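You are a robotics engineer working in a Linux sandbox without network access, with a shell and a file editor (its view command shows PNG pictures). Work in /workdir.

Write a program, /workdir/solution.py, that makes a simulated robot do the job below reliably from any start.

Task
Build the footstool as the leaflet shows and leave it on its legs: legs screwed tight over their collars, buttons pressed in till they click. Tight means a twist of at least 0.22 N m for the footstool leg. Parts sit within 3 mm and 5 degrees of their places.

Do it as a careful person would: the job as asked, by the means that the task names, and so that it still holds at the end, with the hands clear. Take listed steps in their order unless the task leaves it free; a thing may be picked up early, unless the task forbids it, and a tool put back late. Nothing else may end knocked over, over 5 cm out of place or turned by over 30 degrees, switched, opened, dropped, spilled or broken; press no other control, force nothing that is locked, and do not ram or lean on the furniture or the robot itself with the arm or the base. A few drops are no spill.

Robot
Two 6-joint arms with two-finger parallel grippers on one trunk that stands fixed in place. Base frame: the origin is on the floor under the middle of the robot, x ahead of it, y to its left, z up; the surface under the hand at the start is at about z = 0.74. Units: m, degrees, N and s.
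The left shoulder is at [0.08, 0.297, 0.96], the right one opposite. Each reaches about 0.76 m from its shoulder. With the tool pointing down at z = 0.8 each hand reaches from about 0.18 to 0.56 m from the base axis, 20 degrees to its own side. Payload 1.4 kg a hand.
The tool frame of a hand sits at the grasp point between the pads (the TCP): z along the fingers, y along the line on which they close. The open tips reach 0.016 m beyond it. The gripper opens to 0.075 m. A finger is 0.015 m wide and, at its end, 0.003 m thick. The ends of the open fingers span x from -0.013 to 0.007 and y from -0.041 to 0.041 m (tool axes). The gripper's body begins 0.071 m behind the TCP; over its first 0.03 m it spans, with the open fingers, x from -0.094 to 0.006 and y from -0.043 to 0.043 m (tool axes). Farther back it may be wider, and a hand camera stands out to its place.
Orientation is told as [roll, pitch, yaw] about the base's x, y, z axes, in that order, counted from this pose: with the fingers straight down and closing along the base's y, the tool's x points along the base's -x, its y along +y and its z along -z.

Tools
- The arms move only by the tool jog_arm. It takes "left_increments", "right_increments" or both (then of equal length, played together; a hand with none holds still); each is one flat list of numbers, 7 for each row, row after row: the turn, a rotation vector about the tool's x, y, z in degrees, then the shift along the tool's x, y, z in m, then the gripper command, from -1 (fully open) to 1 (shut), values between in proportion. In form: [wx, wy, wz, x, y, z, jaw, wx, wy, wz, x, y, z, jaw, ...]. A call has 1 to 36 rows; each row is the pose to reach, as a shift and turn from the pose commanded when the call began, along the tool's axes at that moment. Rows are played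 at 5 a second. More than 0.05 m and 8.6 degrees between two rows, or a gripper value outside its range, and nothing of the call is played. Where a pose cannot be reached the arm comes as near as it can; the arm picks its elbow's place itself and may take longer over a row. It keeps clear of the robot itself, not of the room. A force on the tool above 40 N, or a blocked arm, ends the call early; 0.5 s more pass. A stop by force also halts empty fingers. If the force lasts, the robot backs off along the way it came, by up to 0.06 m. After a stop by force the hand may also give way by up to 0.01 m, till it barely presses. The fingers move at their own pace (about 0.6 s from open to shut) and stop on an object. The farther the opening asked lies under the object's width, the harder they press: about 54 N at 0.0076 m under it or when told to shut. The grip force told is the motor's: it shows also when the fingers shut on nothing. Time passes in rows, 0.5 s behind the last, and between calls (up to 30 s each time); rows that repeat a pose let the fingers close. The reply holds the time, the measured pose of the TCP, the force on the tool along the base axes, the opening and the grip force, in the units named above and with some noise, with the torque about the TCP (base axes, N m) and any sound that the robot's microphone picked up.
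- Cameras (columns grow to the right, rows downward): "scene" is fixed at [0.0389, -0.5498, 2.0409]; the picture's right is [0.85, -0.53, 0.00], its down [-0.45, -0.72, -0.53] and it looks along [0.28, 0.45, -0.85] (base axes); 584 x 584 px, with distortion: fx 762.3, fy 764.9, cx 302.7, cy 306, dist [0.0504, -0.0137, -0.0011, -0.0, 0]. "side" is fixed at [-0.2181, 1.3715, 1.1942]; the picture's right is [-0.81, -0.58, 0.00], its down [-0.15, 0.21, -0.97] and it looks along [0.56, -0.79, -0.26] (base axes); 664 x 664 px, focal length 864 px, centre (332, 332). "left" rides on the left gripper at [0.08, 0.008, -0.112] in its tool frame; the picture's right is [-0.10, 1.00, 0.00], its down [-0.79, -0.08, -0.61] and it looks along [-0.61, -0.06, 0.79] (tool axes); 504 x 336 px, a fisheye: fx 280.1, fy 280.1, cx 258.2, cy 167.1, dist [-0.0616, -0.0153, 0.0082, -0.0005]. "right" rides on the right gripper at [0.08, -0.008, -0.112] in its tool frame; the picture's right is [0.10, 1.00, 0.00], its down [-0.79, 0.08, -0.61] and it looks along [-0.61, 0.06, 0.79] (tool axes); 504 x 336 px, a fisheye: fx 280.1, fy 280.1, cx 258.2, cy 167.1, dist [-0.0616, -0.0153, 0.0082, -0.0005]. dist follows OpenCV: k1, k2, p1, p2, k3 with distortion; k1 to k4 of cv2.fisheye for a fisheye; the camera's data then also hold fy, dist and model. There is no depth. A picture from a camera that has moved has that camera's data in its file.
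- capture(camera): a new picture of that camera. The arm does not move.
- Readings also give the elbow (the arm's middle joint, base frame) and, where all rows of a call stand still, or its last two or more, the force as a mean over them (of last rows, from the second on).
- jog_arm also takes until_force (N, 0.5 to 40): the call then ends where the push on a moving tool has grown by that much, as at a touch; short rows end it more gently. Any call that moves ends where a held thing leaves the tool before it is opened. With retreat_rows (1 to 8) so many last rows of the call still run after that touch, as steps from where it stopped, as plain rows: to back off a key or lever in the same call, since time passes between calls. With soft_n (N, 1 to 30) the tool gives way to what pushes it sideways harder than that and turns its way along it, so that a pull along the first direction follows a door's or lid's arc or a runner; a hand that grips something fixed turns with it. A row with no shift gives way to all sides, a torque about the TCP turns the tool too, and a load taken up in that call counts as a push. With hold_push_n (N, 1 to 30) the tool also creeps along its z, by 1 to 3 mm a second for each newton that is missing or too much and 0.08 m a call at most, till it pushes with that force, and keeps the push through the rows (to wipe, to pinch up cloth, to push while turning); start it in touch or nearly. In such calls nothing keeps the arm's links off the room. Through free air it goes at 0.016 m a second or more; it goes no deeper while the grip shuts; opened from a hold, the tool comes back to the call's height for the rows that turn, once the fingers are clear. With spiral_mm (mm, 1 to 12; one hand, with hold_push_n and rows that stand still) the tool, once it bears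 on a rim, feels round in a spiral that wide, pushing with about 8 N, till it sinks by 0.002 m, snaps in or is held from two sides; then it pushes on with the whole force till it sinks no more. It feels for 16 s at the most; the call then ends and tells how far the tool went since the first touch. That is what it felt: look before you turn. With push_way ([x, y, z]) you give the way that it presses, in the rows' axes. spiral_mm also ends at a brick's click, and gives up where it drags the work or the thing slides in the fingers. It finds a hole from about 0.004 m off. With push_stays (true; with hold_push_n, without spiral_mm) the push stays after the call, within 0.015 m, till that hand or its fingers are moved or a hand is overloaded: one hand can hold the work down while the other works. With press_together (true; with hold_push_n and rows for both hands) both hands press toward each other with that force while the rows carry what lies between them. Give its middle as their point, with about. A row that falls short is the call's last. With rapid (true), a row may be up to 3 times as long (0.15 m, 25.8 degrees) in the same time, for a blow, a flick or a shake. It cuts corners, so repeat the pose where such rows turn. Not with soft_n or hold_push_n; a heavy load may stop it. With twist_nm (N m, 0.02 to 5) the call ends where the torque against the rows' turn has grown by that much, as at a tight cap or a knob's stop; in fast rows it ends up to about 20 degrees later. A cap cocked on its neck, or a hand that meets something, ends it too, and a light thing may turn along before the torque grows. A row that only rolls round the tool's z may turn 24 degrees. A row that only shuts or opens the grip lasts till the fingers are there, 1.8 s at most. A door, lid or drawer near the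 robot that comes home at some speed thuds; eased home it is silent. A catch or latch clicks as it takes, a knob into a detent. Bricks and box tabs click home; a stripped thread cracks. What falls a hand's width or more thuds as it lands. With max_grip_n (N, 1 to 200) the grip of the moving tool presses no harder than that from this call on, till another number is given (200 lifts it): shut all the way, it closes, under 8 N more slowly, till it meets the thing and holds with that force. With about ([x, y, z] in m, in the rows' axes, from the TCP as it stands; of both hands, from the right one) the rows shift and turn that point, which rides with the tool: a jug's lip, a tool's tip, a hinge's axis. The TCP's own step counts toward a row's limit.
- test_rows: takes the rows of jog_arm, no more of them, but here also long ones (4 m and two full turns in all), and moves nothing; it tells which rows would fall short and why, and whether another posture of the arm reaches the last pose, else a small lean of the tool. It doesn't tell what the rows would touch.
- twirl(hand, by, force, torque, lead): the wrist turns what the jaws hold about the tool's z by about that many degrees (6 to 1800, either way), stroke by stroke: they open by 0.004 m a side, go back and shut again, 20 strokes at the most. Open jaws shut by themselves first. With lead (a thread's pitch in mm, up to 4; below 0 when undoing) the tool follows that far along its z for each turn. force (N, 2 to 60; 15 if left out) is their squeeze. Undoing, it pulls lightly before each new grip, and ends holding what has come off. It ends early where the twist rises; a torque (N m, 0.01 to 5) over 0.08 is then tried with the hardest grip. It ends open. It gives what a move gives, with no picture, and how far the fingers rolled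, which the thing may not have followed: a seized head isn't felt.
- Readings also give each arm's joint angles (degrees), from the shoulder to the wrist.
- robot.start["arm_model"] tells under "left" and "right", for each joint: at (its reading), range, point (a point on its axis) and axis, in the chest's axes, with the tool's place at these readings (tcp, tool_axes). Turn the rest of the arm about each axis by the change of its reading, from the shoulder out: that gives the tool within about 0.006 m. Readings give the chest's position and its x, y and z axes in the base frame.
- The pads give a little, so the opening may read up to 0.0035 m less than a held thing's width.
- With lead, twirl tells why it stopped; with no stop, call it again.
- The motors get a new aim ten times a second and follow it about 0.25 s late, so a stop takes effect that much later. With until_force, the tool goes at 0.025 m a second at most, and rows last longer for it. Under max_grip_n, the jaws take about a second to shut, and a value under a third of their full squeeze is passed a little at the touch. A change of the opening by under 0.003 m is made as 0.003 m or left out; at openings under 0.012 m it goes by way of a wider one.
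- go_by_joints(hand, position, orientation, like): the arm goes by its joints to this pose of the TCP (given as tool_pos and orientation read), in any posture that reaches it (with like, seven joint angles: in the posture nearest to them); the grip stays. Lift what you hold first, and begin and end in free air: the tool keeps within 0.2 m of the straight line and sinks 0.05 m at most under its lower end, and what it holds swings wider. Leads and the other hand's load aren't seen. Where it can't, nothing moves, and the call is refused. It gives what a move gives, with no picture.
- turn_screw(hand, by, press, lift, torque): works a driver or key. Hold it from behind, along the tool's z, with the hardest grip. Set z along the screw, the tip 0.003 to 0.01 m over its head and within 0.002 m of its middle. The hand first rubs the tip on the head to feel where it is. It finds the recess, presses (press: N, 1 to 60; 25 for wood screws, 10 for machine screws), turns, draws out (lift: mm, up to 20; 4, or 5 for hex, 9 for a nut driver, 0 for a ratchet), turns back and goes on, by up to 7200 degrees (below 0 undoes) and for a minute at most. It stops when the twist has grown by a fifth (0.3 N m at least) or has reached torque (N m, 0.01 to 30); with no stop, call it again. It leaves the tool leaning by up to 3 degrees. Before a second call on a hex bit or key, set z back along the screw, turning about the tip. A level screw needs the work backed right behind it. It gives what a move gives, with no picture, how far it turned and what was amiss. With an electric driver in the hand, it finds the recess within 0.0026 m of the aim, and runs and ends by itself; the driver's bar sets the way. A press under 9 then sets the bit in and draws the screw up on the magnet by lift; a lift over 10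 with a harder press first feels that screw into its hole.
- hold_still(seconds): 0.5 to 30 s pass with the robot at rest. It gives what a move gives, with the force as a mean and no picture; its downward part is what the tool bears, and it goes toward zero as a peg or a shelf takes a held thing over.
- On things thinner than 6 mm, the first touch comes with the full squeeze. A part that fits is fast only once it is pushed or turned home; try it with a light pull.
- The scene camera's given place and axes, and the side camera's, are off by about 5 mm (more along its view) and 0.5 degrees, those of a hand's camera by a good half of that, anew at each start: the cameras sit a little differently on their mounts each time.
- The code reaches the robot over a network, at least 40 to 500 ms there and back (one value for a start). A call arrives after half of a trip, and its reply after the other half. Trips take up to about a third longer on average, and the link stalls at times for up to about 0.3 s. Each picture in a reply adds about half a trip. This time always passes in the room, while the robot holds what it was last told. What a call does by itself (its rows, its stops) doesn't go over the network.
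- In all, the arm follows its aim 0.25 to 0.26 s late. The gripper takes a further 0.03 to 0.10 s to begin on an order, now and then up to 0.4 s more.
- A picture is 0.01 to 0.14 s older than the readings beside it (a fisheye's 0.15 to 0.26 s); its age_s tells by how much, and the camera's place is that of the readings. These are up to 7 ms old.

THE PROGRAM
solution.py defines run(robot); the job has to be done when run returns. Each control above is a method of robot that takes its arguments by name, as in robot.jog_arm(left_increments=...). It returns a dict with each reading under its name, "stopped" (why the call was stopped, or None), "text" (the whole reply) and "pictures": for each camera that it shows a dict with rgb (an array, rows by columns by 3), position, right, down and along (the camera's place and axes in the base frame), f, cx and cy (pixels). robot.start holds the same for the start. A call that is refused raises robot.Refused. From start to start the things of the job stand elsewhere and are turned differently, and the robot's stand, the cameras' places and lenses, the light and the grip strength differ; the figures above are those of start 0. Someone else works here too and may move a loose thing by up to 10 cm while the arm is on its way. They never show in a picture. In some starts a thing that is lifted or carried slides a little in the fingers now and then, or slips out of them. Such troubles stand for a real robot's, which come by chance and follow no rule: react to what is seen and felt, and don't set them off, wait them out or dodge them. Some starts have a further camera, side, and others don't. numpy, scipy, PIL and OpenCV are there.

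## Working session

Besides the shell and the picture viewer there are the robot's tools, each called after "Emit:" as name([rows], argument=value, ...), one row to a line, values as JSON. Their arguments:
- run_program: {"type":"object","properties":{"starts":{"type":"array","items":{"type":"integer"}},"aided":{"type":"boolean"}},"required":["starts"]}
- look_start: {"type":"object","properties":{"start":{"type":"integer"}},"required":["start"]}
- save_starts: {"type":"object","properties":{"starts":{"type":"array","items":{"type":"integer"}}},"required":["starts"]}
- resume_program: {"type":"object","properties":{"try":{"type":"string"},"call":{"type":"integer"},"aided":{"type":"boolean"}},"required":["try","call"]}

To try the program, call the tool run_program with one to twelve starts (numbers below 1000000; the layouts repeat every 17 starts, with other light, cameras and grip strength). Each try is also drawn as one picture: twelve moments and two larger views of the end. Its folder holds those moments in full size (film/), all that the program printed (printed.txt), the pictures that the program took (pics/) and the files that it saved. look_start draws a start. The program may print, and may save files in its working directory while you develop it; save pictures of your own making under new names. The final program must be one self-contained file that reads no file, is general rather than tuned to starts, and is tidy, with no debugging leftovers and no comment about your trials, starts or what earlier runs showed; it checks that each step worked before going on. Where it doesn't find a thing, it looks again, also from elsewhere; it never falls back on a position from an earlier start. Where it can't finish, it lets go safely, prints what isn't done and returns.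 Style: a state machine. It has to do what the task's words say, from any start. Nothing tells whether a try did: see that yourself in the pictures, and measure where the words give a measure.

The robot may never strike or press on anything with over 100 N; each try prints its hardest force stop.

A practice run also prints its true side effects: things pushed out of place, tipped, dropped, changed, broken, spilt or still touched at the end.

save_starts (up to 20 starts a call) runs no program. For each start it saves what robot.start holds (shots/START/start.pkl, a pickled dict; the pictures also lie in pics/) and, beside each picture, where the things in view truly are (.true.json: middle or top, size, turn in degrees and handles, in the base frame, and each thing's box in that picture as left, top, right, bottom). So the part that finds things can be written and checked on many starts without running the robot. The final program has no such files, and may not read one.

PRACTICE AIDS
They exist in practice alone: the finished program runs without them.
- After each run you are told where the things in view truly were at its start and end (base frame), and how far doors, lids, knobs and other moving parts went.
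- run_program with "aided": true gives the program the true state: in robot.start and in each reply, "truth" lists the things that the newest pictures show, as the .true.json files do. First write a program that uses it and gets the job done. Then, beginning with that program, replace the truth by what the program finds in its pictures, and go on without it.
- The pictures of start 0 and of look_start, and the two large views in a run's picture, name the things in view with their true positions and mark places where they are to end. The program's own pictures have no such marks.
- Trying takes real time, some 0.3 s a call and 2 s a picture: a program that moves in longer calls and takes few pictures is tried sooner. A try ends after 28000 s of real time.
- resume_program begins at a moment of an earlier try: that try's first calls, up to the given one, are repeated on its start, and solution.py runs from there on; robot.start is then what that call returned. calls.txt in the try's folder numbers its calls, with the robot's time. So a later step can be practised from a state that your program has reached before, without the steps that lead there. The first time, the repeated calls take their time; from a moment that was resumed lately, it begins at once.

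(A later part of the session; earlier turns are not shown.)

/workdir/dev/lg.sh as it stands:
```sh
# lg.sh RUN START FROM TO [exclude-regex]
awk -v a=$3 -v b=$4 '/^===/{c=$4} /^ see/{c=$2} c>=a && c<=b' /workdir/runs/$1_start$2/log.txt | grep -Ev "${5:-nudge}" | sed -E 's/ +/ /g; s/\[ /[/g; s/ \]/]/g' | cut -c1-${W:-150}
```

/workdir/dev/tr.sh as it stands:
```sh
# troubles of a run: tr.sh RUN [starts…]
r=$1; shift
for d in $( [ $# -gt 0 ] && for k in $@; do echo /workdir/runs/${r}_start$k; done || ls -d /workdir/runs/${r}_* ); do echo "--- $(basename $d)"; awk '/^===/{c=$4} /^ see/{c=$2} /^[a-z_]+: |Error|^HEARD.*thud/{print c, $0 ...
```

```bash
cd /workdir/dev; cat src/70_turn.py src/40_arm.py
```

```text
# ---------------------------------------------------------------- moving the frame and turning it over

ON_ITS_SIDE = 86.1 * DEG


def stretch(T, points, side="left"):
    """How far an arm has to reach for these points of a part, for each pose of it."""
    places = points @ np.swapaxes(T[..., :3, :3], -1, -2) + T[..., None, :3, 3]
    return norm((places - ROOT[side])[..., :2])


class Siting:
    """Finds where to set the frame or the stool down next, and how to hold it on the way."""

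    def __init__(self, handler, part):
        self.handler, self.world, self.part = handler, handler.world, part
        self.grasps = GRASPS[part.shape]
        self.start, self.pad_holds = handler.holds(part, part.pose), None
        self.top_only, self.edge_only, self.bottom_only = (
            dict.fromkeys(handler.arms, np.where(GRASPS[STOOL].all.back[:, :1] @ side > 0.5, 0, np.inf))
            for side in (Z, Y, -Z))

    def stands(self, roll):
        """Free poses on the table with this roll, and a cost for how crowded and hard to reach each is."""
        cells, steps = CHART[::4, ::4], 4 * CELL * np.arange(-22, 23)
        taken = np.float64(self.world.table.distance(cells) > 0)
        for shape, T in self.world.bodies(self.part, *self.world.family(self.part)) + self.world.fixtures:
            under = prism(carry(T, shape.corners), 0, 2).distance(cells) < 6 * MM
            taken += under * max(1, 40 / (1 + under.sum()))
        poses, costs = [], []
        for R in rz(np.arange(0, 360 if roll % np.pi else 180, 7.5) * DEG) @ rx(roll):
            corners = self.part.shape.corners @ R.T
            apart = prism(corners, -1, 1).distance(grid(steps, steps, [0])).reshape(len(steps), -1)
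            cost = cv2.filter2D(taken, -1, 100.0 * (apart < 0.012) + 0.01 * ramp(apart, 0.06, 0.015))[::2, ::2]
            poses.append(pose(cells[::2, ::2][cost < 3] - corners[:, 2].min() * Z, R))
            costs.append(cost[cost < 3])
        poses, costs = np.vstack(poses), np.concatenate(costs)
        costs += self.reach_costs(poses, self.grasps, self.start, "put")
        return poses[np.isfinite(costs)], costs[np.isfinite(costs)]

    def grasp_costs(self, arm, poses, grasps, rows, aim):
        """What each way to hold a part costs at each of these poses of one roll, by the joints' limits alone."""
        costs = np.full((len(rows), len(poses)), np.inf)
        for row, turn in np.ndindex(grasps.all.open.shape[:2]):
            grasp = grasps.all.pick((row, turn))
            if len(poses) and np.isfinite(rows[row]) and (poses[0] @ grasp.open)[2, 3] > poses[0, 2, 3] - 0.04:
                stages = ([poses @ (inv(poses[0]) @ T) for T in hands] for hands in grasps.stages(grasp, poses[0], aim))
                costs[row] = np.minimum(costs[row], grasps.strain(arm, grasp, *stages))
        return costs + (rows + grasps.costs / 2)[:, None]

    def reach_costs(self, poses, grasps, start, aim):
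        """For each of these poses, what the best grasp costs there and at the start."""
        return np.min([self.grasp_costs(arm, poses, grasps, costs.min(1), aim) for arm, costs in start.items()], (0, 1))

    def eventual_holds(self):
        """For each arm, what each way to hold the part costs, if need be after setting it down elsewhere."""
        poses, costs = self.stands(0.0)
        some, detour = np.argsort(costs)[:3000:6], np.full(len(self.grasps.costs), 7.0)
        later = {arm: self.grasp_costs(arm, poses[some], self.grasps, detour, "taken") + costs[some] for arm in self.start}
        return {arm: np.hstack([self.start[arm], later[arm]]).min(1, keepdims=True) for arm in self.start}

    def choose(self, poses, costs, outlook, count):
        """Weigh so many unlike poses, the likeliest first. Gives the best move for which there is a way."""
        moves = []
        for _ in range(4 * count):
            if len(moves) < count and np.isfinite(costs).any():
                T = poses[costs.argmin()]
                move = self.handler.link(self.part, self.start, self.handler.holds(self.part, T, "put", self.start))
                if np.isfinite(move.cost):
                    move = move._replace(cost=move.cost + costs.min() / 2 + outlook(T), stop=T)
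                moves += [move] * bool(np.isfinite(move.cost))
                costs[norm((poses - T) @ [0.2, 0, 0, 1]) + norm((poses - T) @ [-0.2, 0, 0, 1]) < 0.06] = np.inf
        self.moves = moves  # DEV
        return next(filter(self.has_way, sorted(moves, key=lambda move: move.cost)[:8]), Move(np.inf))

    def has_way(self, move):
        grasps, space = self.grasps, Space(self.world, move.arm, [self.part], alone=True)
        space.load = carry(inv(move.grasp.shut), self.part.shape.skin)
        space.burden = grasps.weight, carry(inv(move.grasp.shut), grasps.centre)
        turned = move.grasp.at(grasps.turns)
        last = turned.pick(grasps.cramped(space, turned, move.stop, "put").argmin())
        ends = grasps.stages(move.grasp, self.part.pose, "taken")[1][1], grasps.stages(last, move.stop, "put")[1][1]
        try:
            space.route(*move.arm.reach(np.array(ends)), move.width)
        except Trouble:
            return False
        return True

    def for_screwing(self):
        """A move of the bare frame to where its bolts and, later, a rail are within easy reach, if that is worth it."""
        def strain(poses):
            out = stretch(poses, BOLTS)
            later = np.max([self.reach_costs(poses @ pose(R=rz(by)), GRASPS[STOOL], self.bottom_only, "taken")
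                            for by in both(8 * DEG)], 0)
            return np.sum(1.5 * ramp(out, 0.44, 0.6) + 2 * ramp(out, 0.3, 0.2), -1) + np.minimum(later, 8)

        poses, costs = self.stands(np.pi)
        move = self.choose(poses, costs + strain(poses), lambda T: strain(T[None])[0], 5)
        gain = move.cost < np.inf and strain(self.part.pose[None]) - strain(move.stop[None])
        return move if gain > 0.65 else None

    def on_its_side(self):
        """A move that lays the stool on its side, so that a hand gets at the edge of its upper rail."""
        def by_the_edge(T):
            return 2 * least(self.handler.holds(self.part, T, among=self.edge_only))

        poses, costs = self.stands(ON_ITS_SIDE)
        move = self.choose(poses, costs + self.reach_costs(poses, self.grasps, self.edge_only, "taken"), by_the_edge, 40)
        return move if np.isfinite(move.cost) else None

    def on_its_legs(self, pad, anyhow=False):
        """A move that stands the stool where the rest of the job is easiest, if that is worth it or asked for anyhow."""
        def outlook(T):
            return min(self.rest_of_job(T), np.inf if upright else 12 + least(self.handler.holds(self.part, T, among=self.top_only)))

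        upright = lean(self.part.pose) < 3 * DEG
        self.pad_holds = Siting(self.handler, pad).eventual_holds()
        as_it_is = self.rest_of_job(self.part.pose) if upright and not anyhow else np.inf
        if as_it_is < 7:
            return None
        poses, costs = self.stands(0.0)
        padding = self.reach_costs(poses @ shifted(SEATS[PAD][0], 0.024 * Z), GRASPS[PAD], self.pad_holds, "fitted")
        costs[anyhow & (np.abs(poses[:, :3, 0] @ self.part.pose[:3, 0]) > 0.98)] = np.inf
        move = self.choose(poses, costs + self.buttoning(poses) + np.minimum(padding, 20), outlook, 40)
        return move if move.cost < np.inf and (not upright or self.rest_of_job(move.stop) + 3 < as_it_is) else None

    def for_fitting(self, goal):
        """A move of the pad to where a hand can take it on to its seat, if that is better than going there directly."""
        def onward(T):
            return handler.link(self.part, handler.holds(self.part, T, among=end), end).cost

        handler = self.handler
        end = handler.fits(self.part, goal)
        direct = handler.link(self.part, self.start, end).cost
        if direct < 18:
            return None
        poses, costs = self.stands(0.0)
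        move = self.choose(poses, costs + self.reach_costs(poses, self.grasps, end, "taken"), onward, 12)
        return move if move.cost < direct else None

    def buttoning(self, T):
        """A cost for poses of the stool with far-off button holes, or with buttons close by its legs."""
        out = np.minimum(stretch(T, PAD.holes), stretch(T, PAD.holes, "right") + 0.03)
        buttons = np.array([button.pose[:, 3] for button in self.world.of(BUTTON)]).reshape(-1, 4)
        beside = (np.abs(inv(T) @ buttons.T)[..., :2, :] - [[0.15], [0.11]]).max(-2)
        return (np.sum(0.6 * ramp(out, 0.46, 0.6) + 5 * ramp(out, 0.6, 0.64) + ramp(out, 0.27, 0.2), -1)
                + np.sum(3 * ramp(beside, 0.1, 0.02) ** 2, -1))

    def rest_of_job(self, T):
        """What it costs to fit the remaining parts with the stool at this pose."""
        handler, total = self.handler, self.buttoning(T)
        now, self.part.local = self.part.local, T
        self.detail = [total]  # DEV
        for slat in [slat for slat in self.world.of(SLAT) if slat.bearer is None]:
            start = handler.holds(slat, slat.pose)
            total += np.mean([min(handler.link(slat, start, end).cost, min(least(start), 8) + min(least(end), 30) + RELAY_COST)
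                              for end in (handler.fits(slat, T @ seat) for seat in SEATS[SLAT])])
            self.detail.append(total)  # DEV
        for pad in self.world.of(PAD):
            end = handler.fits(pad, T @ SEATS[PAD][0])
            directly = handler.link(pad, handler.holds(pad, pad.pose, among=end), end).cost
            total += min(directly, max(least({arm: self.pad_holds[arm] + end[arm] for arm in end}) + 2, 16), 50)
            self.detail.append(total)  # DEV
        self.part.local = now
        return total


# ---------------------------------------------------------------- moving an arm

STIFFNESS = np.array([80.0, 80.0, 80.0, 10.0, 10.0, 10.0])
FRICTION = np.array([0.25, 1.1, 1.0, 0.62, 0.58, 0.64]) * DEG
SAG = np.array([0, 0, -0.2, 0.05, 0, 0.1]) * DEG
NIP = np.array([0, 0, -0.009])


class Arm:
    """One arm. Postures are true joint angles; the aims sent allow for errors, friction and load."""

    def __init__(self, robot, side):
        self.robot, self.side = robot, side
        self.heard = []
        self.read(robot.start)
        self.aim, self.jaw = self.q.copy(), OPEN
        self.in_step = False
        self.slack, self.way = np.zeros(6), np.zeros(6)
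        self.sag, self.friction = SAG.copy(), FRICTION.copy()
        self.burden, self.burden_at = np.zeros(3), NIP
        self.held = self.move = self.gripped = None
        self.greys = []
        picture = robot.start["pictures"].get(side) or robot.capture(camera=side)["pictures"][side]
        u, _, vt = np.linalg.svd(np.array([picture["right"], picture["down"], picture["along"]]).T)
        self.errors = Errors(side, inv(forward(side, self.q)) @ pose(picture["position"], u @ vt))

    def read(self, reply):
        side, sign = self.side, SIDE[self.side]
        j = reply[side + "_joint angles"]
        q = np.array([-sign * j[0], j[1], j[3] - 90, j[4] - 90, sign * (j[5] - 90), sign * j[6]]) * DEG
        told = pose(reply[side + "_tool_pos"],
                    Rotation.from_euler("xyz", reply[side + "_orientation"], degrees=True).as_matrix())
        weights = np.repeat([5.0, 0.75], 3)
        A = jacobian(side, q) * weights[:, None]
        self.q = q + np.linalg.solve(A.T @ A + np.eye(6), A.T @ (gap(forward(side, q), told) * weights))
        self.opening = reply[side + "_grip_width"]
        self.force = np.array(reply[side + "_contact_force"])
        self.torque = np.array(reply[side + "_ft_torque"])
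        self.reply = reply
        if reply.get("heard"):
            self.heard.append(str(reply["heard"]))
            print("HEARD", reply["heard"])  # DEV

    def load_torques(self, q=None):
        """What the outer force that the hand is meant to bear puts on the joints."""
        q = self.q if q is None else q
        if not self.burden.any():
            return np.zeros(6)
        q = q + self.errors.values[Errors.ZERO]
        return self.burden @ jacobian(self.side, q, carry(forward(self.side, q), self.burden_at))[:3]

    @property
    def posture(self):
        return self.errors.joints(self.q, self.slack, self.load_torques())

    @property
    def pose(self):
        return self.hand_at(self.posture)

    def hand_at(self, posture):
        return self.errors.stand() @ forward(self.side, posture)

    def reach(self, T):
        return inverse(self.side, inv(self.errors.stand()) @ T)

    def room(self, posture, weight=np.zeros(3), at=NIP):
        """How far from the joints' limits a posture is, and the aim that would bear a weight in it."""
        q = posture - self.errors.values[Errors.ZERO]
        if norm(weight) < 2:
            return joint_room(q)
        T, places, axes, _ = chain(self.side, posture)
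        point = T[..., :3, 3] + (T[..., :3, :3] @ at[..., None])[..., 0]
        torques = np.sum(axes * cross(point[..., None, :] - places, weight), -1)
        give = np.sum(torques ** 2 / STIFFNESS, -1) / norm(weight) - 5 * MM * norm(weight)
        return np.min([joint_room(q), joint_room(q - torques / STIFFNESS) + 2 * DEG,
                       np.interp(np.nan_to_num(give), [0.02, 0.045, 0.06], [90, 10, 1.55]) * DEG], 0)

    def within_limits(self, posture):
        """The posture within the joints' limits that brings the hand nearest to where this one would."""
        low, high = self.errors.values[Errors.ZERO] + [JOINT_LOW + DEG, JOINT_HIGH - DEG]
        T, q, weights = forward(self.side, posture), np.clip(posture, low, high), np.repeat([1, 0.1], 3)
        for _ in range(4 * (q != posture).any()):
            J = jacobian(self.side, q) * weights[:, None] * ((q > low) & (q < high))
            step = np.linalg.solve(J.T @ J + 1e-3 * np.eye(6), J.T @ (weights * gap(forward(self.side, q), T)))
            q = np.clip(q + step, low, high)
        return q

    def clicked(self):
        """Whether something has been heard to snap in, and not to pop out again."""
        sounds = " ".join(self.heard)
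        return max(sounds.rfind("snap"), sounds.rfind("click")) > sounds.rfind("pop")

    def pace(self):
        """A heavy load is moved slowly."""
        return 1 - 0.6 * ramp(norm(self.burden), 1, 6)

    def look(self):
        return View(self.robot.capture(camera=self.side)["pictures"][self.side], self)

    def rows_to(self, aim, back, length):
        """The rows that take the aim on to this one, as counted in a call, none of them too long."""
        step = gap(forward(self.side, self.aim), forward(self.side, aim))
        count = int(max(norm(step[:3]) / 0.047, norm(step[3:]) / (8 * DEG)) / length) + 1
        steps, self.aim = back @ forward(self.side, np.linspace(self.aim, aim, count + 1)[1:]), aim
        return np.c_[rotvec(steps[:, :3, :3]) * TOOL_AXES / DEG, steps[:, :3, 3] * TOOL_AXES,
                     np.full(count, np.clip(1 - 2 * self.jaw / OPEN, -1, 1))].tolist()

    def eased(self, q, burden):
        """The aim, drawn toward where the arm is: a call that ends too far off its aim counts as blocked."""
        excess = norm((forward(self.side, self.aim) - forward(self.side, q))[:3, 3]) - 5 * MM * norm(burden)
        return q + (self.aim - q) * 0.045 / excess if excess > 0.046 else None

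    def send(self, steps, **options):
        """Play steps, each the joints' aim, the readings that it should lead to, the burden and the opening."""
        self.regain_step()
        while steps:
            back, rows = inv(forward(self.side, self.aim)), []
            while steps and len(rows) < 29:
                aim, q, burden, self.jaw = steps.pop(0)
                rows += self.rows_to(np.clip(aim, JOINT_LOW, JOINT_HIGH), back, 3 if options.get("rapid") else 1)
            if self.eased(q, burden) is not None:
                print("  eased")  # DEV
                rows += self.rows_to(np.clip(self.eased(q, burden), JOINT_LOW, JOINT_HIGH), back, 1)
            self.read(self.robot.jog_arm(**{self.side + "_increments": sum(rows, [])}, **options))
            if self.reply["stopped"] or "out of reach" in self.reply["text"]:
                print("STOP", [l for l in self.reply["text"].split("\n") if not l.startswith(("left_", "right_", "chest"))], self.q / DEG, self.aim / DEG, self.force)  # DEV
                self.lose_step()
                if "torque grew" in str(self.reply["stopped"]):
                    return
                raise Trouble(f"the {self.side} arm was stopped: {self.reply['stopped'] or 'out of reach'}")

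    def lose_step(self):
        self.aim, self.in_step = self.q + self.sag, False

    def regain_step(self):
        """After a call that ended at an aim of the robot's own choosing, set a known one."""
        if not self.in_step:
            aim = np.clip(self.q + self.sag, JOINT_LOW + DEG, JOINT_HIGH - DEG)
            T = forward(self.side, aim)
            with suppress(self.robot.Refused):
                self.read(self.robot.go_by_joints(
                    hand=self.side, position=T[:3, 3].tolist(), like=self.reply[self.side + "_joint angles"],
                    orientation=Rotation.from_matrix(T[:3, :3]).as_euler("xyz", degrees=True).tolist()))
                self.aim, self.in_step = aim, True

    def follow(self, postures, rest=2, jaw=None, burden=None, free=True, **options):
        """Go through postures, a row each. In free air, learn how far each joint trails its aim."""
        if not np.isfinite(postures).all():
            raise Trouble(f"the {self.side} arm cannot reach that far")
        jaws = np.broadcast_to(self.jaw if jaw is None else jaw, len(postures))
        burdens = np.linspace(self.burden, self.burden if burden is None else burden, len(postures) + 1)
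        start = last = self.q
        steps, way = [], np.zeros(6)
        idle = self.aim + self.load_torques() / STIFFNESS - self.q - self.sag
        idle = np.clip(idle, -0.8 * self.friction, 0.8 * self.friction)
        for posture, self.burden, jaw in zip(postures, burdens[1:], jaws):
            load = self.load_torques(posture - self.errors.values[Errors.ZERO])
            q = self.errors.readings(posture, self.slack, load)
            moving = np.abs(q - last) > 0.03 * DEG
            way, last = np.where(moving, np.sign(q - last), way), np.where(moving, q, last)
            aim = q + self.sag + np.where(way, way * self.friction, idle) - load / STIFFNESS
            steps.append((aim, q, self.burden, jaw))
        self.send(steps + steps[-1:] * rest, **options)
        went = self.q - start
        far = np.abs(last - start) > 0.5 * DEG
        self.slack = np.where(far, way, np.clip(self.slack + went / (0.1 * DEG), -1, 1))
        if free and rest:
            short = np.clip(last - self.q, -DEG, DEG) * np.abs(way)
            turned = (way * self.way < 0) & ~far
            share = np.where(turned, 0.4, 0.1)
            self.friction = np.clip(self.friction + share * short * way, 0.4 * FRICTION, 1.6 * FRICTION)
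            self.sag = np.clip(self.sag + (0.95 - share) * short, -3 * DEG, 3 * DEG)
        self.way = np.where(way != 0, way, self.way)

    def glide(self, T, step=0.012, partly=False, **options):
        """Go straight to a pose; if it need be reached only partly, as near as the joints allow."""
        start, way = self.pose, gap(self.pose, T)
        count = int(max(norm(way[:3]), 0.2 * norm(way[3:])) / step) + 1
        postures = self.reach(np.array([moved(start, way * (i + 1) / count) for i in range(count)]))
        postures = [self.within_limits(posture) for posture in postures if np.isfinite(posture).all()]
        short = gap(self.hand_at(postures[-1]), T) if postures else way
        if not postures or max(norm(short[:3]), 0.1 * norm(short[3:])) > (0.03 if partly else 0.004):
            raise Trouble(f"the {self.side} arm cannot reach {np.round(T[:3, 3], 3)}")
        self.follow(postures, **options)

    def miss(self, T, point=NIP):
        return carry(T, point) - carry(self.pose, point)

    def settle(self, T, within=2.5 * MM, point=NIP, **options):
        for _ in range(3):
            if norm(self.miss(T, point)) > within:
                self.glide(T, **options)

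    def wrist_turn(self, point, way):
        """The turn of the wrist's joints that shifts a point of the hand this way, seen from above."""
        posture = self.posture
        J = jacobian(self.side, posture, carry(forward(self.side, posture), point))[:2] * [0, 0, 0, 1, 1, 0]
        return way[..., :2] @ np.linalg.solve(J @ J.T + 0.03 ** 2 * np.eye(2), J)

    def nudge(self, point, goal, within=0.5 * MM):
        """Bring a point of the hand over a goal by the wrist alone, whose joints move most finely."""
        for _ in range(5):
            way = goal - carry(self.pose, point)
            print("  nudge", way / MM)  # DEV
            if norm(way[:2]) < within:
                break
            self.follow([self.posture + self.wrist_turn(point, 0.85 * way)])

    def grip(self, opening, **options):
        """Move the fingers alone."""
        self.jaw = opening
        row = [0.0] * 6 + [float(np.clip(1 - 2 * opening / OPEN, -1, 1))]
        for _ in range(3):
            self.read(self.robot.jog_arm(**{self.side + "_increments": row}, **options))
            if self.reply["stopped"]:
                self.lose_step()
            if opening or self.reply[self.side + "_grip_force"] > 8:
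                break

    def swing(self, *postures, pace=1.0, **options):
        """Go by the joints through these postures, starting and ending gently."""
        corners = [self.posture, *postures]
        path = np.vstack([np.linspace(a, b, 12) for a, b in zip(corners, corners[1:])])
        T = forward(self.side, path)
        turns = norm(rotvec(T[1:, :3, :3] @ T[:-1, :3, :3].transpose(0, 2, 1)))
        rows = np.max([norm(np.diff(T[:, :3, 3], axis=0)) / 0.04, turns / (6.8 * DEG),
                       np.abs(np.diff(path, axis=0)).max(1) / (12 * DEG)], 0)
        rows = np.r_[0, np.cumsum(rows / pace + 1e-9)]
        count = int(rows[-1]) + 2
        steps = np.minimum(1, np.minimum(np.arange(count) + 1.2, np.arange(count)[::-1] + 0.8) / 2)
        at = np.cumsum(steps) / steps.sum() * rows[-1]
        self.follow(np.array([np.interp(at, rows, joint) for joint in path.T]).T, **options)
```

```bash
cd /workdir/dev; cat src/50_plan.py src/55_scout.py
```

```text
# ---------------------------------------------------------------- keeping clear

# Balls that fill the robot's parts, in mm: x, y, z, radius. A finger's y counts from its inner face.
FINGER_BALLS = np.array([
    [-5.5, 1.7, -14.4, 1.7], [0, 1.7, -14.4, 1.7], [5.5, 1.7, -14.4, 1.7], [-5, 2.5, -4, 2.5], [3, 2.5, -4, 2.5],
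    [11, 2.5, -4, 2.5], [-4, 3.3, 5, 3.3], [7, 3.3, 5, 3.3], [18, 3.3, 5, 3.3], [-3, 4.5, 16, 4.5],
    [11, 4.5, 16, 4.5], [25, 4.5, 16, 4.5], [0, 7, 29, 7], [15, 7, 29, 7], [30, 7, 29, 7],
    [3, 10, 44, 10], [21, 10, 44, 10], [40, 10, 46, 10], [4, 13, 61, 13], [27, 13, 62, 13],
    [50, 13, 63, 13], [70, 10, 66, 10], [87, 7, 69, 7]]) * MM
HAND_BALLS = np.vstack([
    np.c_[grid([8, 44, 80], [-30, 0, 30], [86]), np.full(9, 17)],
    [[44, 0, 120, 38], [44, 0, 166, 42], [-5, 0, 128, 12], [-28, 0, 126, 10], [-50, 0, 124, 10],
     [-70, 0, 122, 12], [-87, 8, 120, 19], [-87, -8, 120, 19]]]) * MM
LINK_BALLS = (
    (1, np.array([[0, 0, z, 50] for z in (70, 135, 200, 264)]) * MM),
    (2, np.array([[x, 0, 60, 42] for x in (20, 65, 110, 155, 200, 245)]) * MM),
    (3, np.array([[62, 0, -74, 40], [40, 0, -30, 35]]) * MM))
LINK_COUNT = sum(len(balls) for _, balls in LINK_BALLS)
PLATFORM = Shape("platform", None, [block([-0.3, 0.169], both(0.45), [0.808, 0.866])], [np.zeros((0, 10))])
PARKED = {side: np.array([70 * sign, -10, 22, -20, 0, 0]) * DEG for side, sign in SIDE.items()}
SWEEP = np.array([0.5, 0.4, 0.3, 0.2, 0.15, 0.1])
FAR = 0.06


def arm_balls(arm, postures, opening):
    """Middles of the balls that fill the arm, for each posture, and their radii; fingers first."""
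    T, places, _, links = chain(arm.side, postures)
    finger = FINGER_BALLS + [0, opening / 2, 0, 0]
    groups = [(T[:, :3, :3], T[:, :3, 3], np.vstack([finger, finger * [1, -1, 1, 1], HAND_BALLS]))]
    groups += [(links[:, j], places[:, j], balls) for j, balls in LINK_BALLS]
    middles = [balls[:, :3] @ R.transpose(0, 2, 1) + p[:, None] for R, p, balls in groups]
    return carry(arm.errors.stand(), np.hstack(middles)), np.concatenate([g[2][:, 3] for g in groups])


def room_around(middles, radii, bodies):
    """For each set of balls, how near it comes to any of the bodies; FAR at most."""
    room = np.full(middles.shape[:2], FAR)
    radii = np.broadcast_to(radii, room.shape)
    low, high = middles.min(1) - radii.max() - FAR, middles.max(1) + radii.max() + FAR
    for shape, T in bodies:
        corners = carry(T, shape.corners)
        least, most = corners.min(0), corners.max(0)
        sets = np.flatnonzero(np.all((low < most) & (high > least), 1))
        if len(sets):
            apart = np.maximum(least - middles[sets], middles[sets] - most).max(-1) - radii[sets]
            i, j = np.nonzero(apart < room[sets])
            i = sets[i]
            room[i, j] = np.minimum(room[i, j], shape.distance(carry(inv(T), middles[i, j])) - radii[i, j])
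    return room.min(1)


def from_segment(points, a, b):
    share = np.clip(np.sum((points - a) * (b - a), -1) / (norm(b - a) ** 2 + 1e-12), 0, 1)
    return norm(points - a - share[..., None] * (b - a))


def ways_off(arm, T):
    """Straight ways by which a hand may leave a pose, the more natural ones first."""
    inward, ahead, back = unit((ROOT[arm.side] - T[:3, 3]) * [1, 1, 0]), T[:3, 0], T[:3, 2]
    return unit(np.array([Z, Z + back, back, Z + inward, back - ahead, back + ahead, 0.2 * Z - ahead]))


class Space:
    """The room that one arm has, with everything else standing still."""

    def __init__(self, world, arm, but=(), alone=False):
        self.arm, self.other, self.burden = arm, None, (arm.burden, arm.burden_at)
        self.bodies = world.bodies(*but, *(part for item in (arm, *but) for part in world.family(item))) + world.fixtures
        if not alone:
            other = next(a for a in world.arms if a is not arm)
            self.other = arm_balls(other, other.posture[None], other.opening)
        self.load = np.vstack([np.zeros((0, 3))] + [carry(inv(arm.pose) @ part.pose, part.shape.skin)
                                                    for part in world.family(arm)])
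        # The pad is carried nearly level, or its weight turns it in the fingers.
        self.up = arm.held.local[:3, 2] if arm.held and arm.held.shape is PAD else None

    def room(self, postures, opening, load=True):
        """How near the arm, and what it carries, comes to anything in each posture."""
        reached = self.arm.room(postures, *self.burden * load) > 1.5 * DEG
        if load and self.up is not None:
            tilts = np.arccos(self.arm.hand_at(np.vstack([postures, self.arm.posture]))[:, 2, :3] @ (0.9999 * self.up))
            reached &= tilts[:-1] < max(tilts[-1], 20 * DEG) + 4 * DEG
        room = np.full(len(postures), -1.0)
        if reached.any():
            middles, radii = arm_balls(self.arm, postures[reached], opening)
            apart = middles[..., 2] - TABLE
            if load and len(self.load):
                T = self.arm.hand_at(postures[reached])
                points = self.load @ T[:, :3, :3].transpose(0, 2, 1) + T[:, None, :3, 3]
                own = [(cdist(a, b[-LINK_COUNT:]) - radii[-LINK_COUNT:]).min(1) for a, b in zip(points, middles)]
                apart = np.hstack([np.minimum(points[..., 2] - TABLE, np.add(own, 0.017)), apart])
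                middles, radii = np.hstack([points, middles]), np.r_[np.zeros(len(self.load)), radii]
            for end in (ROOT[self.arm.side] - 0.09 * Z, middles[:, 3 - LINK_COUNT, None]):
                own = from_segment(middles[:, :-LINK_COUNT], ROOT[self.arm.side], end) - 0.06
                apart[:, :-LINK_COUNT] = np.minimum(apart[:, :-LINK_COUNT], own)
            if self.other:
                between = cdist(middles.reshape(-1, 3), self.other[0][0]) - self.other[1] - 0.015
                apart = np.minimum(apart, between.min(1).reshape(apart.shape))
            room[reached] = np.minimum(room_around(middles, radii, self.bodies), (apart - radii).min(1))
        return room

    def way_off(self, T, by, opening):
        """The pose this far from a given one whose straight way leaves the most room."""
        ways = by * ways_off(self.arm, T)
        rooms = [self.room(self.arm.reach(shifted(T, np.linspace(0.2, 1, 5)[:, None] * way)), opening) for way in ways]
        best = np.argmax([room.min() + 0.2 * room.mean() - 0.7 * MM * i for i, room in enumerate(rooms)])
        if rooms[best].min() > -1:
            return shifted(T, ways[best])
        return self.way_off(T, by / 2, opening) if by > 0.015 else T

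    def snag(self, a, b, opening, caution):
        """Where the way by the joints fails to keep its distance, if anywhere; less is asked near an end that has less."""
        postures = np.linspace(a, b, int(np.abs(b - a) @ SWEEP / 0.02) + 3)
        places, room = forward(self.arm.side, postures)[:, :3, 3], self.room(postures, opening)
        asked = (room[[0, -1]] - 3 * MM + 0.15 * cdist(places, places[[0, -1]])).min(1)
        spare = room - np.minimum(asked, caution * np.minimum(asked, 0.022))
        return postures[spare.argmin()] if spare.min() < 0 else None

    def leads(self, posture, opening):
        """Postures by way of which the arm may get clear from this one."""
        arm, T = self.arm, self.arm.hand_at(posture)
        leads = np.vstack([arm.reach(shifted(T, by * ways_off(arm, T))) for by in (0.04, 0.08, 0.13)]
                          + [posture - np.eye(6)[1] * raised * DEG for raised in (12, 24, 40)])
        return leads[self.room(leads, opening) > np.clip(0.7 * self.room(posture[None], opening), 0, 0.022)]

    def waypoints(self, start, goal, opening, dice):
        """Free postures round about the straight way and above it."""
        arm, count = self.arm, 600
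        shares = dice.choice([0, 0, 0.25, 0.5, 0.75, 1, 1], (count, 6))
        nodes = start + np.where(dice.random((count, 6)) < 0.7, shares[:, :1], shares) * (goal - start)
        nodes[::5, 1:] += dice.random((count // 5, 1)) * (PARKED[arm.side] - nodes[::5])[:, 1:]
        nodes += dice.uniform(0.1, 1.2, (count, 1)) * dice.normal([0, -14, -15, 0, 0, 0], [20, 20, 20, 25, 10, 20], (count, 6)) * DEG
        if len(self.load):
            T = arm.hand_at(nodes)
            if self.up is not None:
                T[:, :3, :3] = Rotation.from_rotvec(cross(T[:, :3, :3] @ self.up, 0.9 * Z)).as_matrix() @ T[:, :3, :3]
            lowest = (T[:, 2, :3] @ self.load.T).min(1) + T[:, 2, 3]
            nodes = arm.reach(shifted(T, np.maximum(TABLE + dice.uniform(0.04, 0.11, count) - lowest, 0)[:, None] * Z))
        return nodes[self.room(nodes, opening) > 0.026][:130]

    def route(self, start, goal, opening):
        """Postures that lead to the goal without touching anything, with narrower margins if need be."""
        zero = self.arm.errors.values[Errors.ZERO]
        start = np.clip(start, JOINT_LOW + zero + 4 * DEG, JOINT_HIGH + zero - 2 * DEG)
        if self.snag(start, goal, opening, 1) is None:
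            return [goal]
        dice = np.random.default_rng(0)
        ends = np.vstack([start, goal, self.leads(start, opening), self.leads(goal, opening)])
        for caution in (1, 0.5):
            way = self.shortest(np.vstack([ends, self.waypoints(start, goal, opening, dice)]), opening, caution)
            if way:
                return way
        raise Trouble(f"the {self.arm.side} arm finds no free way")

    def shortest(self, nodes, opening, caution):
        """A free way from the first posture to the second by the others. Legs that pass near a snag are shunned."""
        places, points = forward(self.arm.side, nodes)[:, :3, 3] * [1, 1, 1.6], nodes * SWEEP
        lengths = cdist(places, places) + 0.12 * cdist(nodes, nodes) + 0.03
        untested = np.ones(lengths.shape, bool)
        for _ in range(200):
            before = dijkstra(lengths, indices=0, return_predecessors=True)[1]
            way = [1]
            while way[0] > 0:
                way.insert(0, before[way[0]])
            if way[0] < 0:
                break
            for a, b in zip(way, way[1:]):
                snag = self.snag(nodes[a], nodes[b], opening, caution) if untested[a, b] else None
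                untested[a, b] = False
                if snag is not None:
                    lengths[a, b] = lengths[b, a] = np.inf
                    lengths += 0.3 * untested * np.exp(-(from_segment(snag * SWEEP, points, points[:, None]) / 0.07) ** 2)
                    break
            else:
                return list(nodes[way[1:]])
        return None


# ---------------------------------------------------------------- looking around

# Hand poses from which the whole table is seen: x, y, z, roll, pitch, yaw.
LOOKOUTS = {
    "right": [(0.32, -0.12, 0.97, 0, 0, 15), (0.42, -0.02, 0.95, -10, -5, 80), (0.5, -0.16, 0.96, 8, -25, 15),
              (0.42, -0.1, 0.96, 14, 5, -65), (0.4, -0.33, 0.97, 6, -3, -90), (0.25, -0.35, 0.98, 5, 8, 0),
              (0.42, -0.45, 0.96, -12, 5, 75), (0.49, -0.27, 0.95, -22, 0, 90)],
    "left": [(0.32, 0.08, 0.97, 0, 0, -25), (0.4, 0, 0.95, 8, 0, -85), (0.49, 0.1, 0.96, -8, -25, -35),
             (0.41, 0.36, 0.98, 12, 8, -95), (0.25, 0.33, 0.98, -5, 8, -5), (0.43, 0.16, 0.96, -14, 5, 70),
             (0.4, 0.46, 0.98, -8, -5, 85), (0.28, 0.58, 0.98, 12, 0, 10)]}
ALL_ROUND = rz(np.arange(0, 360, 15) * DEG)
NUDGED = np.r_[MM, MM, 0, 0, 0, 0.5 * DEG]
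SETTLED = np.r_[1.5 * MM, 1.5 * MM, 0.5 * MM, 0.2 * DEG, 0.2 * DEG, 0.7 * DEG]
SLID = np.r_[[MM] * 3, [2 * DEG] * 3]


def lookouts(arm):
    return [pose(row[:3], Rotation.from_euler("xyz", row[3:], degrees=True).as_matrix())
            for row in LOOKOUTS[arm.side]]


def stiff(arm, T, *burden):
    """A cost for hand poses near the joints' limits; infinite out of reach."""
    room = arm.room(arm.reach(T), *burden)
    return np.where(room > 1.6 * DEG, np.exp(-np.abs(room) / (10 * DEG)) + 6 * ramp(room, 6 * DEG, 0), np.inf)


class Scout:
    """Moves the hands about and keeps the world up to date with what their cameras show."""

    def __init__(self, robot):
        self.arms = [Arm(robot, side) for side in LOOKOUTS]
        self.world = World(self.arms)
        self.dice = np.random.default_rng(0)
        self.last_known, self.homes = [], {}
        self.troubles, self.setbacks = (Trouble, ValueError, robot.Refused), 0

    def survey(self):
        """Look over the table from well above it; learn the arms' errors and find the parts."""
        world, views = self.world, []
        self.arms[1].swing(PARKED[self.arms[1].side], jaw=OPEN)
        for arm in self.arms:
            own = []
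            for T in lookouts(arm):
                arm.swing(inverse(arm.side, T), jaw=OPEN)
                own.append(arm.look())
            arm.swing(PARKED[arm.side])
            find_mount(arm, own)
            world.enter(arm.errors)
            views += own
        calibrate(world.belief, views)
        search = Search(world, views)
        search.find_table()
        for shapes in ((FRAME, RACK), (FRAME, RACK, PAD, SLAT, LEG)):
            search.find(*shapes, least=0.62)
            for view in views:
                world.observe(view)
        search.find_fixtures()
        search.find_all()

    def look(self, arm, *wanted):
        """Take a picture. Tells whether it shows the wanted parts, if need be a little off their places."""
        world = self.world
        self.view = arm.look()
        before = keep_view(self, arm)  # DEV
        for holder in self.arms:
            if holder.held:
                world.doubt(holder.held, 0.25 * SLID)
        world.observe(self.view)
        for part in wanted:
            if part in self.view.missed:
                world.doubt(part, 5 * (NUDGED if part.bearer is None else SLID))
                world.match(self.view, part)
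        log_view(self, arm, before)  # DEV
        return self.view.seen.keys() >= set(wanted)

    def park(self, arm):
        if norm(arm.posture - PARKED[arm.side]) > 12 * DEG:
            self.go(arm, PARKED[arm.side])

    def go(self, arm, posture, opening=None, **options):
        if arm.room(posture) <= 1.5 * DEG:
            raise Trouble(f"the {arm.side} arm cannot reach its goal")
        route = Space(self.world, arm).route(arm.posture, posture, max(arm.opening, opening or 0))
        arm.swing(*route, jaw=opening, pace=arm.pace(), **options)

    def travel(self, arm, T, opening=None, **options):
        """Take a hand to a pose by a free way; the other arm, if idle, gets out of the way first."""
        for other in self.arms:
            if other is not arm and not other.held:
                self.park(other)
        self.go(arm, arm.reach(T), opening, **options)

    def rise(self, arm, by):
        arm.glide(Space(self.world, arm).way_off(arm.pose, by, arm.opening))

    def vantage(self, point, distance, earlier=(), slant=0.0):
        """A hand and a free pose from which its camera sees a point, unlike the earlier poses."""
        R = np.vstack([ALL_ROUND @ ry(pitch * DEG) for pitch in (10, -10, -30, -45, -60, -75)])
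        T = np.vstack([pose(point + (distance + more) * R[:, :, 2], R) for more in (0, 0.05, 0.1, 0.16)])
        costs = 1.5 * (lean(T) - slant) ** 2 + 10 * norm(T[:, :3, 3] - point) + 0.2 * self.dice.random(len(T))
        for other in earlier:
            costs += 2 * ramp(norm((T - other) @ [-0.08, 0, 0.112, 1]), 0.16, 0)
        options = []
        for arm in (arm for arm in self.arms if not arm.held):
            postures = arm.reach(T)
            space = Space(self.world, arm, alone=not any(a.held for a in self.arms))
            free = space.room(postures, OPEN) > 0.03
            total = np.where(free, costs + stiff(arm, T) + 0.25 * norm(postures - arm.posture), np.inf)
            options.append((total.min(), arm, T[total.argmin()]))
        cost, arm, T = min(options, key=lambda option: option[0])
        if not np.isfinite(cost):
            raise Trouble(f"no hand can look at {np.round(point, 2)}")
        return arm, T

    def is_there(self, arm, part):
        """Look at a part. A button does not stand out on the pad; it is there unless its hole shows."""
        return self.look(arm, part) or part in self.world.fitted(BUTTON) and part not in self.view.missed

    def make_sure(self, arm, part):
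        if not self.is_there(arm, part):
            self.lose(part)
            raise Trouble(f"the {part} is not where it should be")

    def inspect(self, part, distance):
        arm, T = self.vantage(part.place, distance)
        self.travel(arm, T, OPEN)
        self.make_sure(arm, part)

    def lose(self, part):
        print("lost sight of the", part)
        self.last_known.append(part.place * [1, 1, 0] + TABLE * Z)
        self.world.lose(part)

    def search_poses(self):
        """Where to look from: round the places where things were lost, then over the whole table."""
        for point in self.last_known[::-1]:
            earlier = []
            for _ in range(3):
                arm, T = self.vantage(point, 0.22, earlier)
                earlier.append(T)
                yield arm, T
        for arm in self.arms:
            for T in lookouts(arm):
                T = moved(T, self.dice.normal(0, 1, 6) * [0.02, 0.03, 0, 0.05, 0.05, 0.1])
                if Space(self.world, arm, alone=True).room(arm.reach(T[None]), OPEN)[0] > 0.03:
                    yield arm, T

    def search(self, *shapes):
        """Look until no part of these shapes is missing, or there is nowhere left to look from."""
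        views = []
        for arm, T in self.search_poses():
            self.travel(arm, T, OPEN)
            self.look(arm)
            views.append(self.view)
            self.world.find_seated(self.view)
            if len(views) > 1:
                Search(self.world, views[-5:], LIES + ODD_LIES).find_all(max(0.68, 0.9 - 0.04 * len(views)))
            if not any(map(self.world.missing, shapes)):
                break
        self.last_known = []
```

```bash
cd /workdir/dev; W=110 bash tr.sh 030 19 21 22 23 24 25 26 29
```

```text
--- 030_start19
 110 clear_bench: slat or its place is not seen as expected; 111 recover: as it sits in hand, slat cannot be brought x2; 894 pad: as it sits in hand, pad cannot be brought; 895 recover: as it sits in hand, pad cannot be brought x2; 955 pad: pad or its place is not seen as expected; 956 recover: as it sits in hand, pad cannot be brought x2; 1028 pad: no further pad is to be seen x7;
--- 030_start21
 44 clear_bench: fingers missed button; 54 clear_bench: button is not where it should be; 609 legs: leg did not stay where it was put; 1135 buttons: left arm was stopped: out of reach x9;
--- 030_start22
 558 legs: leg does not go in; 838 turn_over: left arm was stopped: out of reach; 856 slats: left arm was stopped: stopped in row 5 (left hand): held thing left tool; commanded pose is now mea; 946 pad: left arm was stopped: stopped in row 9 (left hand): held thing left tool; commanded pose is now measu; 993 pad: dowels of pad do not go in; 1006 pad: pad is not where it should be x7;
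--- 030_start23
 103 clear_bench: left arm was stopped: out of reach; 636 legs: leg does not go in; 827 turn_over: stool is not where it should be; 844 turn_over: right arm was stopped: out of reach; 871 slats: slat or its place is not seen as expected; 950 pad: pad or its place is not seen as expected; 984 pad: as it sits in hand, pad cannot be brought; 985 recover: as it sits in hand, pad cannot be brought x2; 1029 pad: pad or its place is not seen as expected; 1030 recover: left arm finds no free way x2; 1072 pad: as it sits in hand, pad cannot be brought; 1073 recover: as it sits in hand, pad cannot be brought x2; 1126 pad: pad or its place is not seen as expected; 1143 recover: pad is not where it should be; 1164 pad: as it sits in hand, pad cannot be brought; 1165 recover: as it sits in hand, pad cannot be brought x2; 1225 pad: left arm finds no free way; 1226 recover: left arm finds no free way x2; 1258 pad: left arm finds no free way x2;
--- 030_start24
 776 turn_over: left arm was stopped: stopped in row 8 (left hand): held thing left tool; commanded pose is now; 903 slats: slat does not go in; 1044 buttons: button or its place is not seen as expected; 1068 buttons: left arm cannot reach its goal; 1102 buttons: button or its place is not seen as expected; 1103 recover: left arm was stopped: stopped in row 16 (left hand): arm was blocked; commanded pose is now meas; 1131 buttons: fingers missed button; 1161 buttons: button or its place is not seen as expected; 1177 buttons: left arm was stopped: stopped in row 12 (left hand): force on tool passed its limit at 40 N (rea; 1182 buttons: left arm was stopped: stopped in row 11 (left hand): force on tool passed its limit at 43 N (rea; 1193 buttons: left arm was stopped: stopped in row 9 (left hand): force on tool passed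 its limit at 43 N (read; 1198 buttons: left arm was stopped: stopped in row 10 (left hand): force on tool passed its limit at 42 N (rea;
--- 030_start25
 41 clear_bench: button is not where it should be; 243 collars: fingers missed collar; 670 legs: leg has slid far in fingers; 816 turn_over: left arm was stopped: stopped in row 29 (left hand): arm was blocked; commanded pose is now mea x2; 851 recover: left arm was stopped: stopped in row 30 (left hand): arm was blocked; commanded pose is now measu; 884 turn_over: left arm was stopped: stopped in row 29 (left hand): arm was blocked; commanded pose is now mea x4; 1013 turn_over: left arm was stopped: stopped in row 29 (left hand): arm was blocked; commanded pose is now me x3;
--- 030_start26
 41 clear_bench: button is not where it should be; 52 clear_bench: fingers missed button x3; 94 clear_bench: button is not where it should be; 744 turn_over: stool is not where it should be; 857 pad: pad or its place is not seen as expected x2; 915 pad: pad is not where it should be;
--- 030_start29
 47 clear_bench: fingers missed button; 81 clear_bench: slat or its place is not seen as expected; 82 recover: as it sits in hand, slat cannot be brought x2; 274 draw_near: something lies in way of frame; 856 HEARD thud; 856 turn_over: left arm was stopped: stopped in row 17 (left hand): held thing left tool; commanded pose is no; 925 turn_over: no further stool is to be seen x8;
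```

```bash
cd /workdir/dev; bash lg.sh 030 19 872 1030 | head -90; cat m.py
```

```text
 see 880 l [0.45 0.42 0.46] 
released [-0.21 -0.11 -0.01 0.01 0.11 0.1] 
=== slats call 881 t 1491 cpu 72
=== pad call 882 t 1492 cpu 72
fetch pad at [0.457, 0.719, 0.773] left cost 3.6 pitch 72 False
 see 885 l [1.19 -0.57 1.24] 
grasp miss [2.37 -5.16 -0.03]
grip 0.045 52.4
lifted [22.23 21.65 54.78 -2.1 17.04 1.74] [1.3 3.1 -5.7] 0.045 0.0447
 see 894 l [-0.48 0.14 -0.54] pad:0.62/2
slid 0.6216216216216216 0.8444444444444444 [-8.33 22.83 -2.94 7.07 3.91 -4.57] 0.0447
seen [22.32 16.33 30.32 -3.56 25.39 -2.16]
pad: as it sits in the hand, the pad at [0.479, 0.735, 0.803] cannot be brought to [0.51 0.35 0.95]
=== pad call 895 t 1514 cpu 73
recover: as it sits in the hand, the pad at [0.481, 0.738, 0.829] cannot be brought to [0.46 0.72 0.77]
recover: as it sits in the hand, the pad at [0.481, 0.739, 0.851] cannot be brought to [0.46 0.72 0.77]
lost sight of the pad at [0.49, 0.736, 0.759]
 see 924 l [-0. -0.12 -0.] 
 see 926 l [-0.16 -0.2 -0.33] 
 find pad tilt 0 [473.51 723.83 772.62] match 0.83
fetch pad at [0.474, 0.724, 0.773] left cost 4.3 pitch 72 False
 see 928 l [0.04 0.32 0.26] 
grasp miss [0.91 -2.52 1.74]
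grip 0.045 52.1
lifted [22.4 18.88 57.95 -3.37 17.39 1.08] [0.9 4.1 -5.8] 0.045 0.0448
 see 939 l [-0.04 0.01 -0.07] pad:0.65/1
slid 0.6486486486486487 0.5531914893617021 [-9.44 15.86 -0.35 4.27 6.79 -2.77] 0.0448
seen [23.65 10.83 41.27 -4.94 22.24 -5.74]
 see 942 l [0.07 0.2 0.9] pad:0.57/1
slid 0.5652173913043478 0.6363636363636364 [-15.96 26.41 7.25 9.89 6.4 -5.23] 0.0447
pad [-7.37 -11.92 40.08 3.89 7.07 -0.49] [2.4 2.5 -6.7] true [-7. 2. 109.] yaw 3 tilt 7
 see 943 r [0.61 -0.44 -0.17] !pad:0.43/-1
pad [-7.28 -11.89 40.04 3.89 7.07 -0.49] [2.4 2.5 -6.7] true [-7. 2. 109.] yaw 3 tilt 7
 see 947 l [0.15 -0.62 0.12] pad:0.59/4
slid 0.5918367346938775 0.5918367346938775 [-22.28 18.64 10.14 16.47 4.93 -1.29] 0.0447
pad [-3.06 -4.61 30.49 -2.22 12.54 0.95] [2.3 2.5 -7.] true [1. 15. 90.] yaw 4 tilt 11
 see 948 r [-0.01 0.36 0.2] !pad:0.19/-1
pad [-3.04 -4.6 30.49 -2.22 12.54 0.95] [2.3 2.5 -7.] true [1. 15. 90.] yaw 4 tilt 11
pad [-1.3 -0.59 1.58 3.07 10.69 -1.32] [-1.5 -3.8 0.3] true [4. 18. 63.] yaw 1 tilt 9
pad [-1.3 -0.59 1.58 3.07 10.69 -1.32] [-1.5 -3.8 0.3] true [4. 18. 63.] yaw 1 tilt 9
pad [-1.3 -0.59 1.58 3.07 10.69 -1.32] [-1.5 -3.8 0.3] true [4. 18. 63.] yaw 1 tilt 9
pad [-1.3 -0.59 1.58 3.07 10.69 -1.32] [-1.5 -3.8 0.3] true [4. 18. 63.] yaw 1 tilt 9
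pad [-1.3 -0.59 1.58 3.07 10.69 -1.32] [-1.5 -3.8 0.3] true [4. 18. 63.] yaw 1 tilt 9
 see 954 l [-0.1 0.13 0.45] !pad:0.21/-1
slid 0.6 None [-22.3 18.65 10.1 16.48 4.93 -1.29] 0.0447
 see 955 l [-0.02 -0.02 0.1] !pad:0.28/-1
slid 0.6 None [-22.31 18.66 10.09 16.48 4.93 -1.29] 0.0447
pad: the pad at [0.512, 0.354, 0.929] or its place is not seen as expected
=== pad call 956 t 1619 cpu 80
recover: as it sits in the hand, the pad at [0.512, 0.354, 0.929] cannot be brought to [0.47 0.72 0.77]
recover: as it sits in the hand, the pad at [0.512, 0.354, 0.93] cannot be brought to [0.47 0.72 0.77]
lost sight of the pad at [0.511, 0.355, 0.93]
 see 972 l [-0.33 0.36 -1.] !sto:0.08/-1 !sla:0.18/-1 !sla:0.27/-1 !but:0.00/-1
 see 974 l [-1. -0.4 -1.21] !sto:0.28/-1 sla:0.67/51 !sla:0.03/-1
 see 976 l [0.52 0.48 1.44] !sla:0.05/-1 !sla:0.00/-1
 see 979 r [-0.52 -0.11 0.45] !sla:0.04/-1
 see 981 r [0.28 -0.09 0.13] 
 see 983 r [-0.35 0.45 -0.55] 
 see 985 r [0.54 -0.44 -0.05] 
 see 987 r [-0.12 0.26 0.09] 
 see 989 r [-0.21 0.1 -0.15] 
 see 991 r [0.16 -0.15 -0.08] 
 see 994 l [0.52 0.84 -0.36] !sto:0.10/-1 !but:0.23/-1 !but:0.33/-1
 see 996 l [0.16 -0.62 -0.01] 
 see 998 l [-0.54 -0.69 0.46] 
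 see 1000 l [-0.3 0.84 -0.54] 
 see 1002 l [0.44 -0.46 -0.09] 
 see 1005 r [-0.42 -0.24 0.02] 
 see 1007 r [-0.19 0.61 0.02] !sto:0.33/-1
 see 1009 r [0.39 -0.03 0.01] 
 see 1011 r [0.07 -0.08 0.24] 
 see 1013 r [0. -0.16 -0.1] 
 see 1015 r [0.04 0.52 -0.02] 
 see 1017 r [0.24 -0.43 0.16] 
 see 1020 l [1.1 1.55 0.29] !but:0.00/-1 !but:0.25/-1 !but:0.00/-1
 see 1022 l [0.42 -1.37 -0.13] !but:0.14/-1
 see 1024 l [-0.44 0.92 -0.5] !but:0.17/-1
 see 1026 l [0.08 -0.44 0.35] 
 see 1028 l [0.29 -0.31 -0.42] 
pad: no further pad is to be seen
=== pad call 1029 t 1818 cpu 136
import sys,cv2,numpy as np
# m.py RUN cols scale start:call ...
cols=int(sys.argv[2]); z=float(sys.argv[3]); ims=[]
for s in sys.argv[4:]:
    k,n=map(int,s.split(':')); i=cv2.imread('/workdir/runs/%s_start%d/o%03d.jpg'%(sys.argv[1],k,n))
    i=cv2.resize(i,None,fx=z,fy=z,interpolation=cv2.INTER_AREA); cv2.putText(i,s,(4,18),0,.6,(0,255,255),2); ims.append(i)
while len(ims)%cols: ims.append(ims[0]*0)
cv2.imwrite('/workdir/view/a.png',np.vstack([np.hstack(ims[i:i+cols]) for i in range(0,len(ims),cols)]))
```

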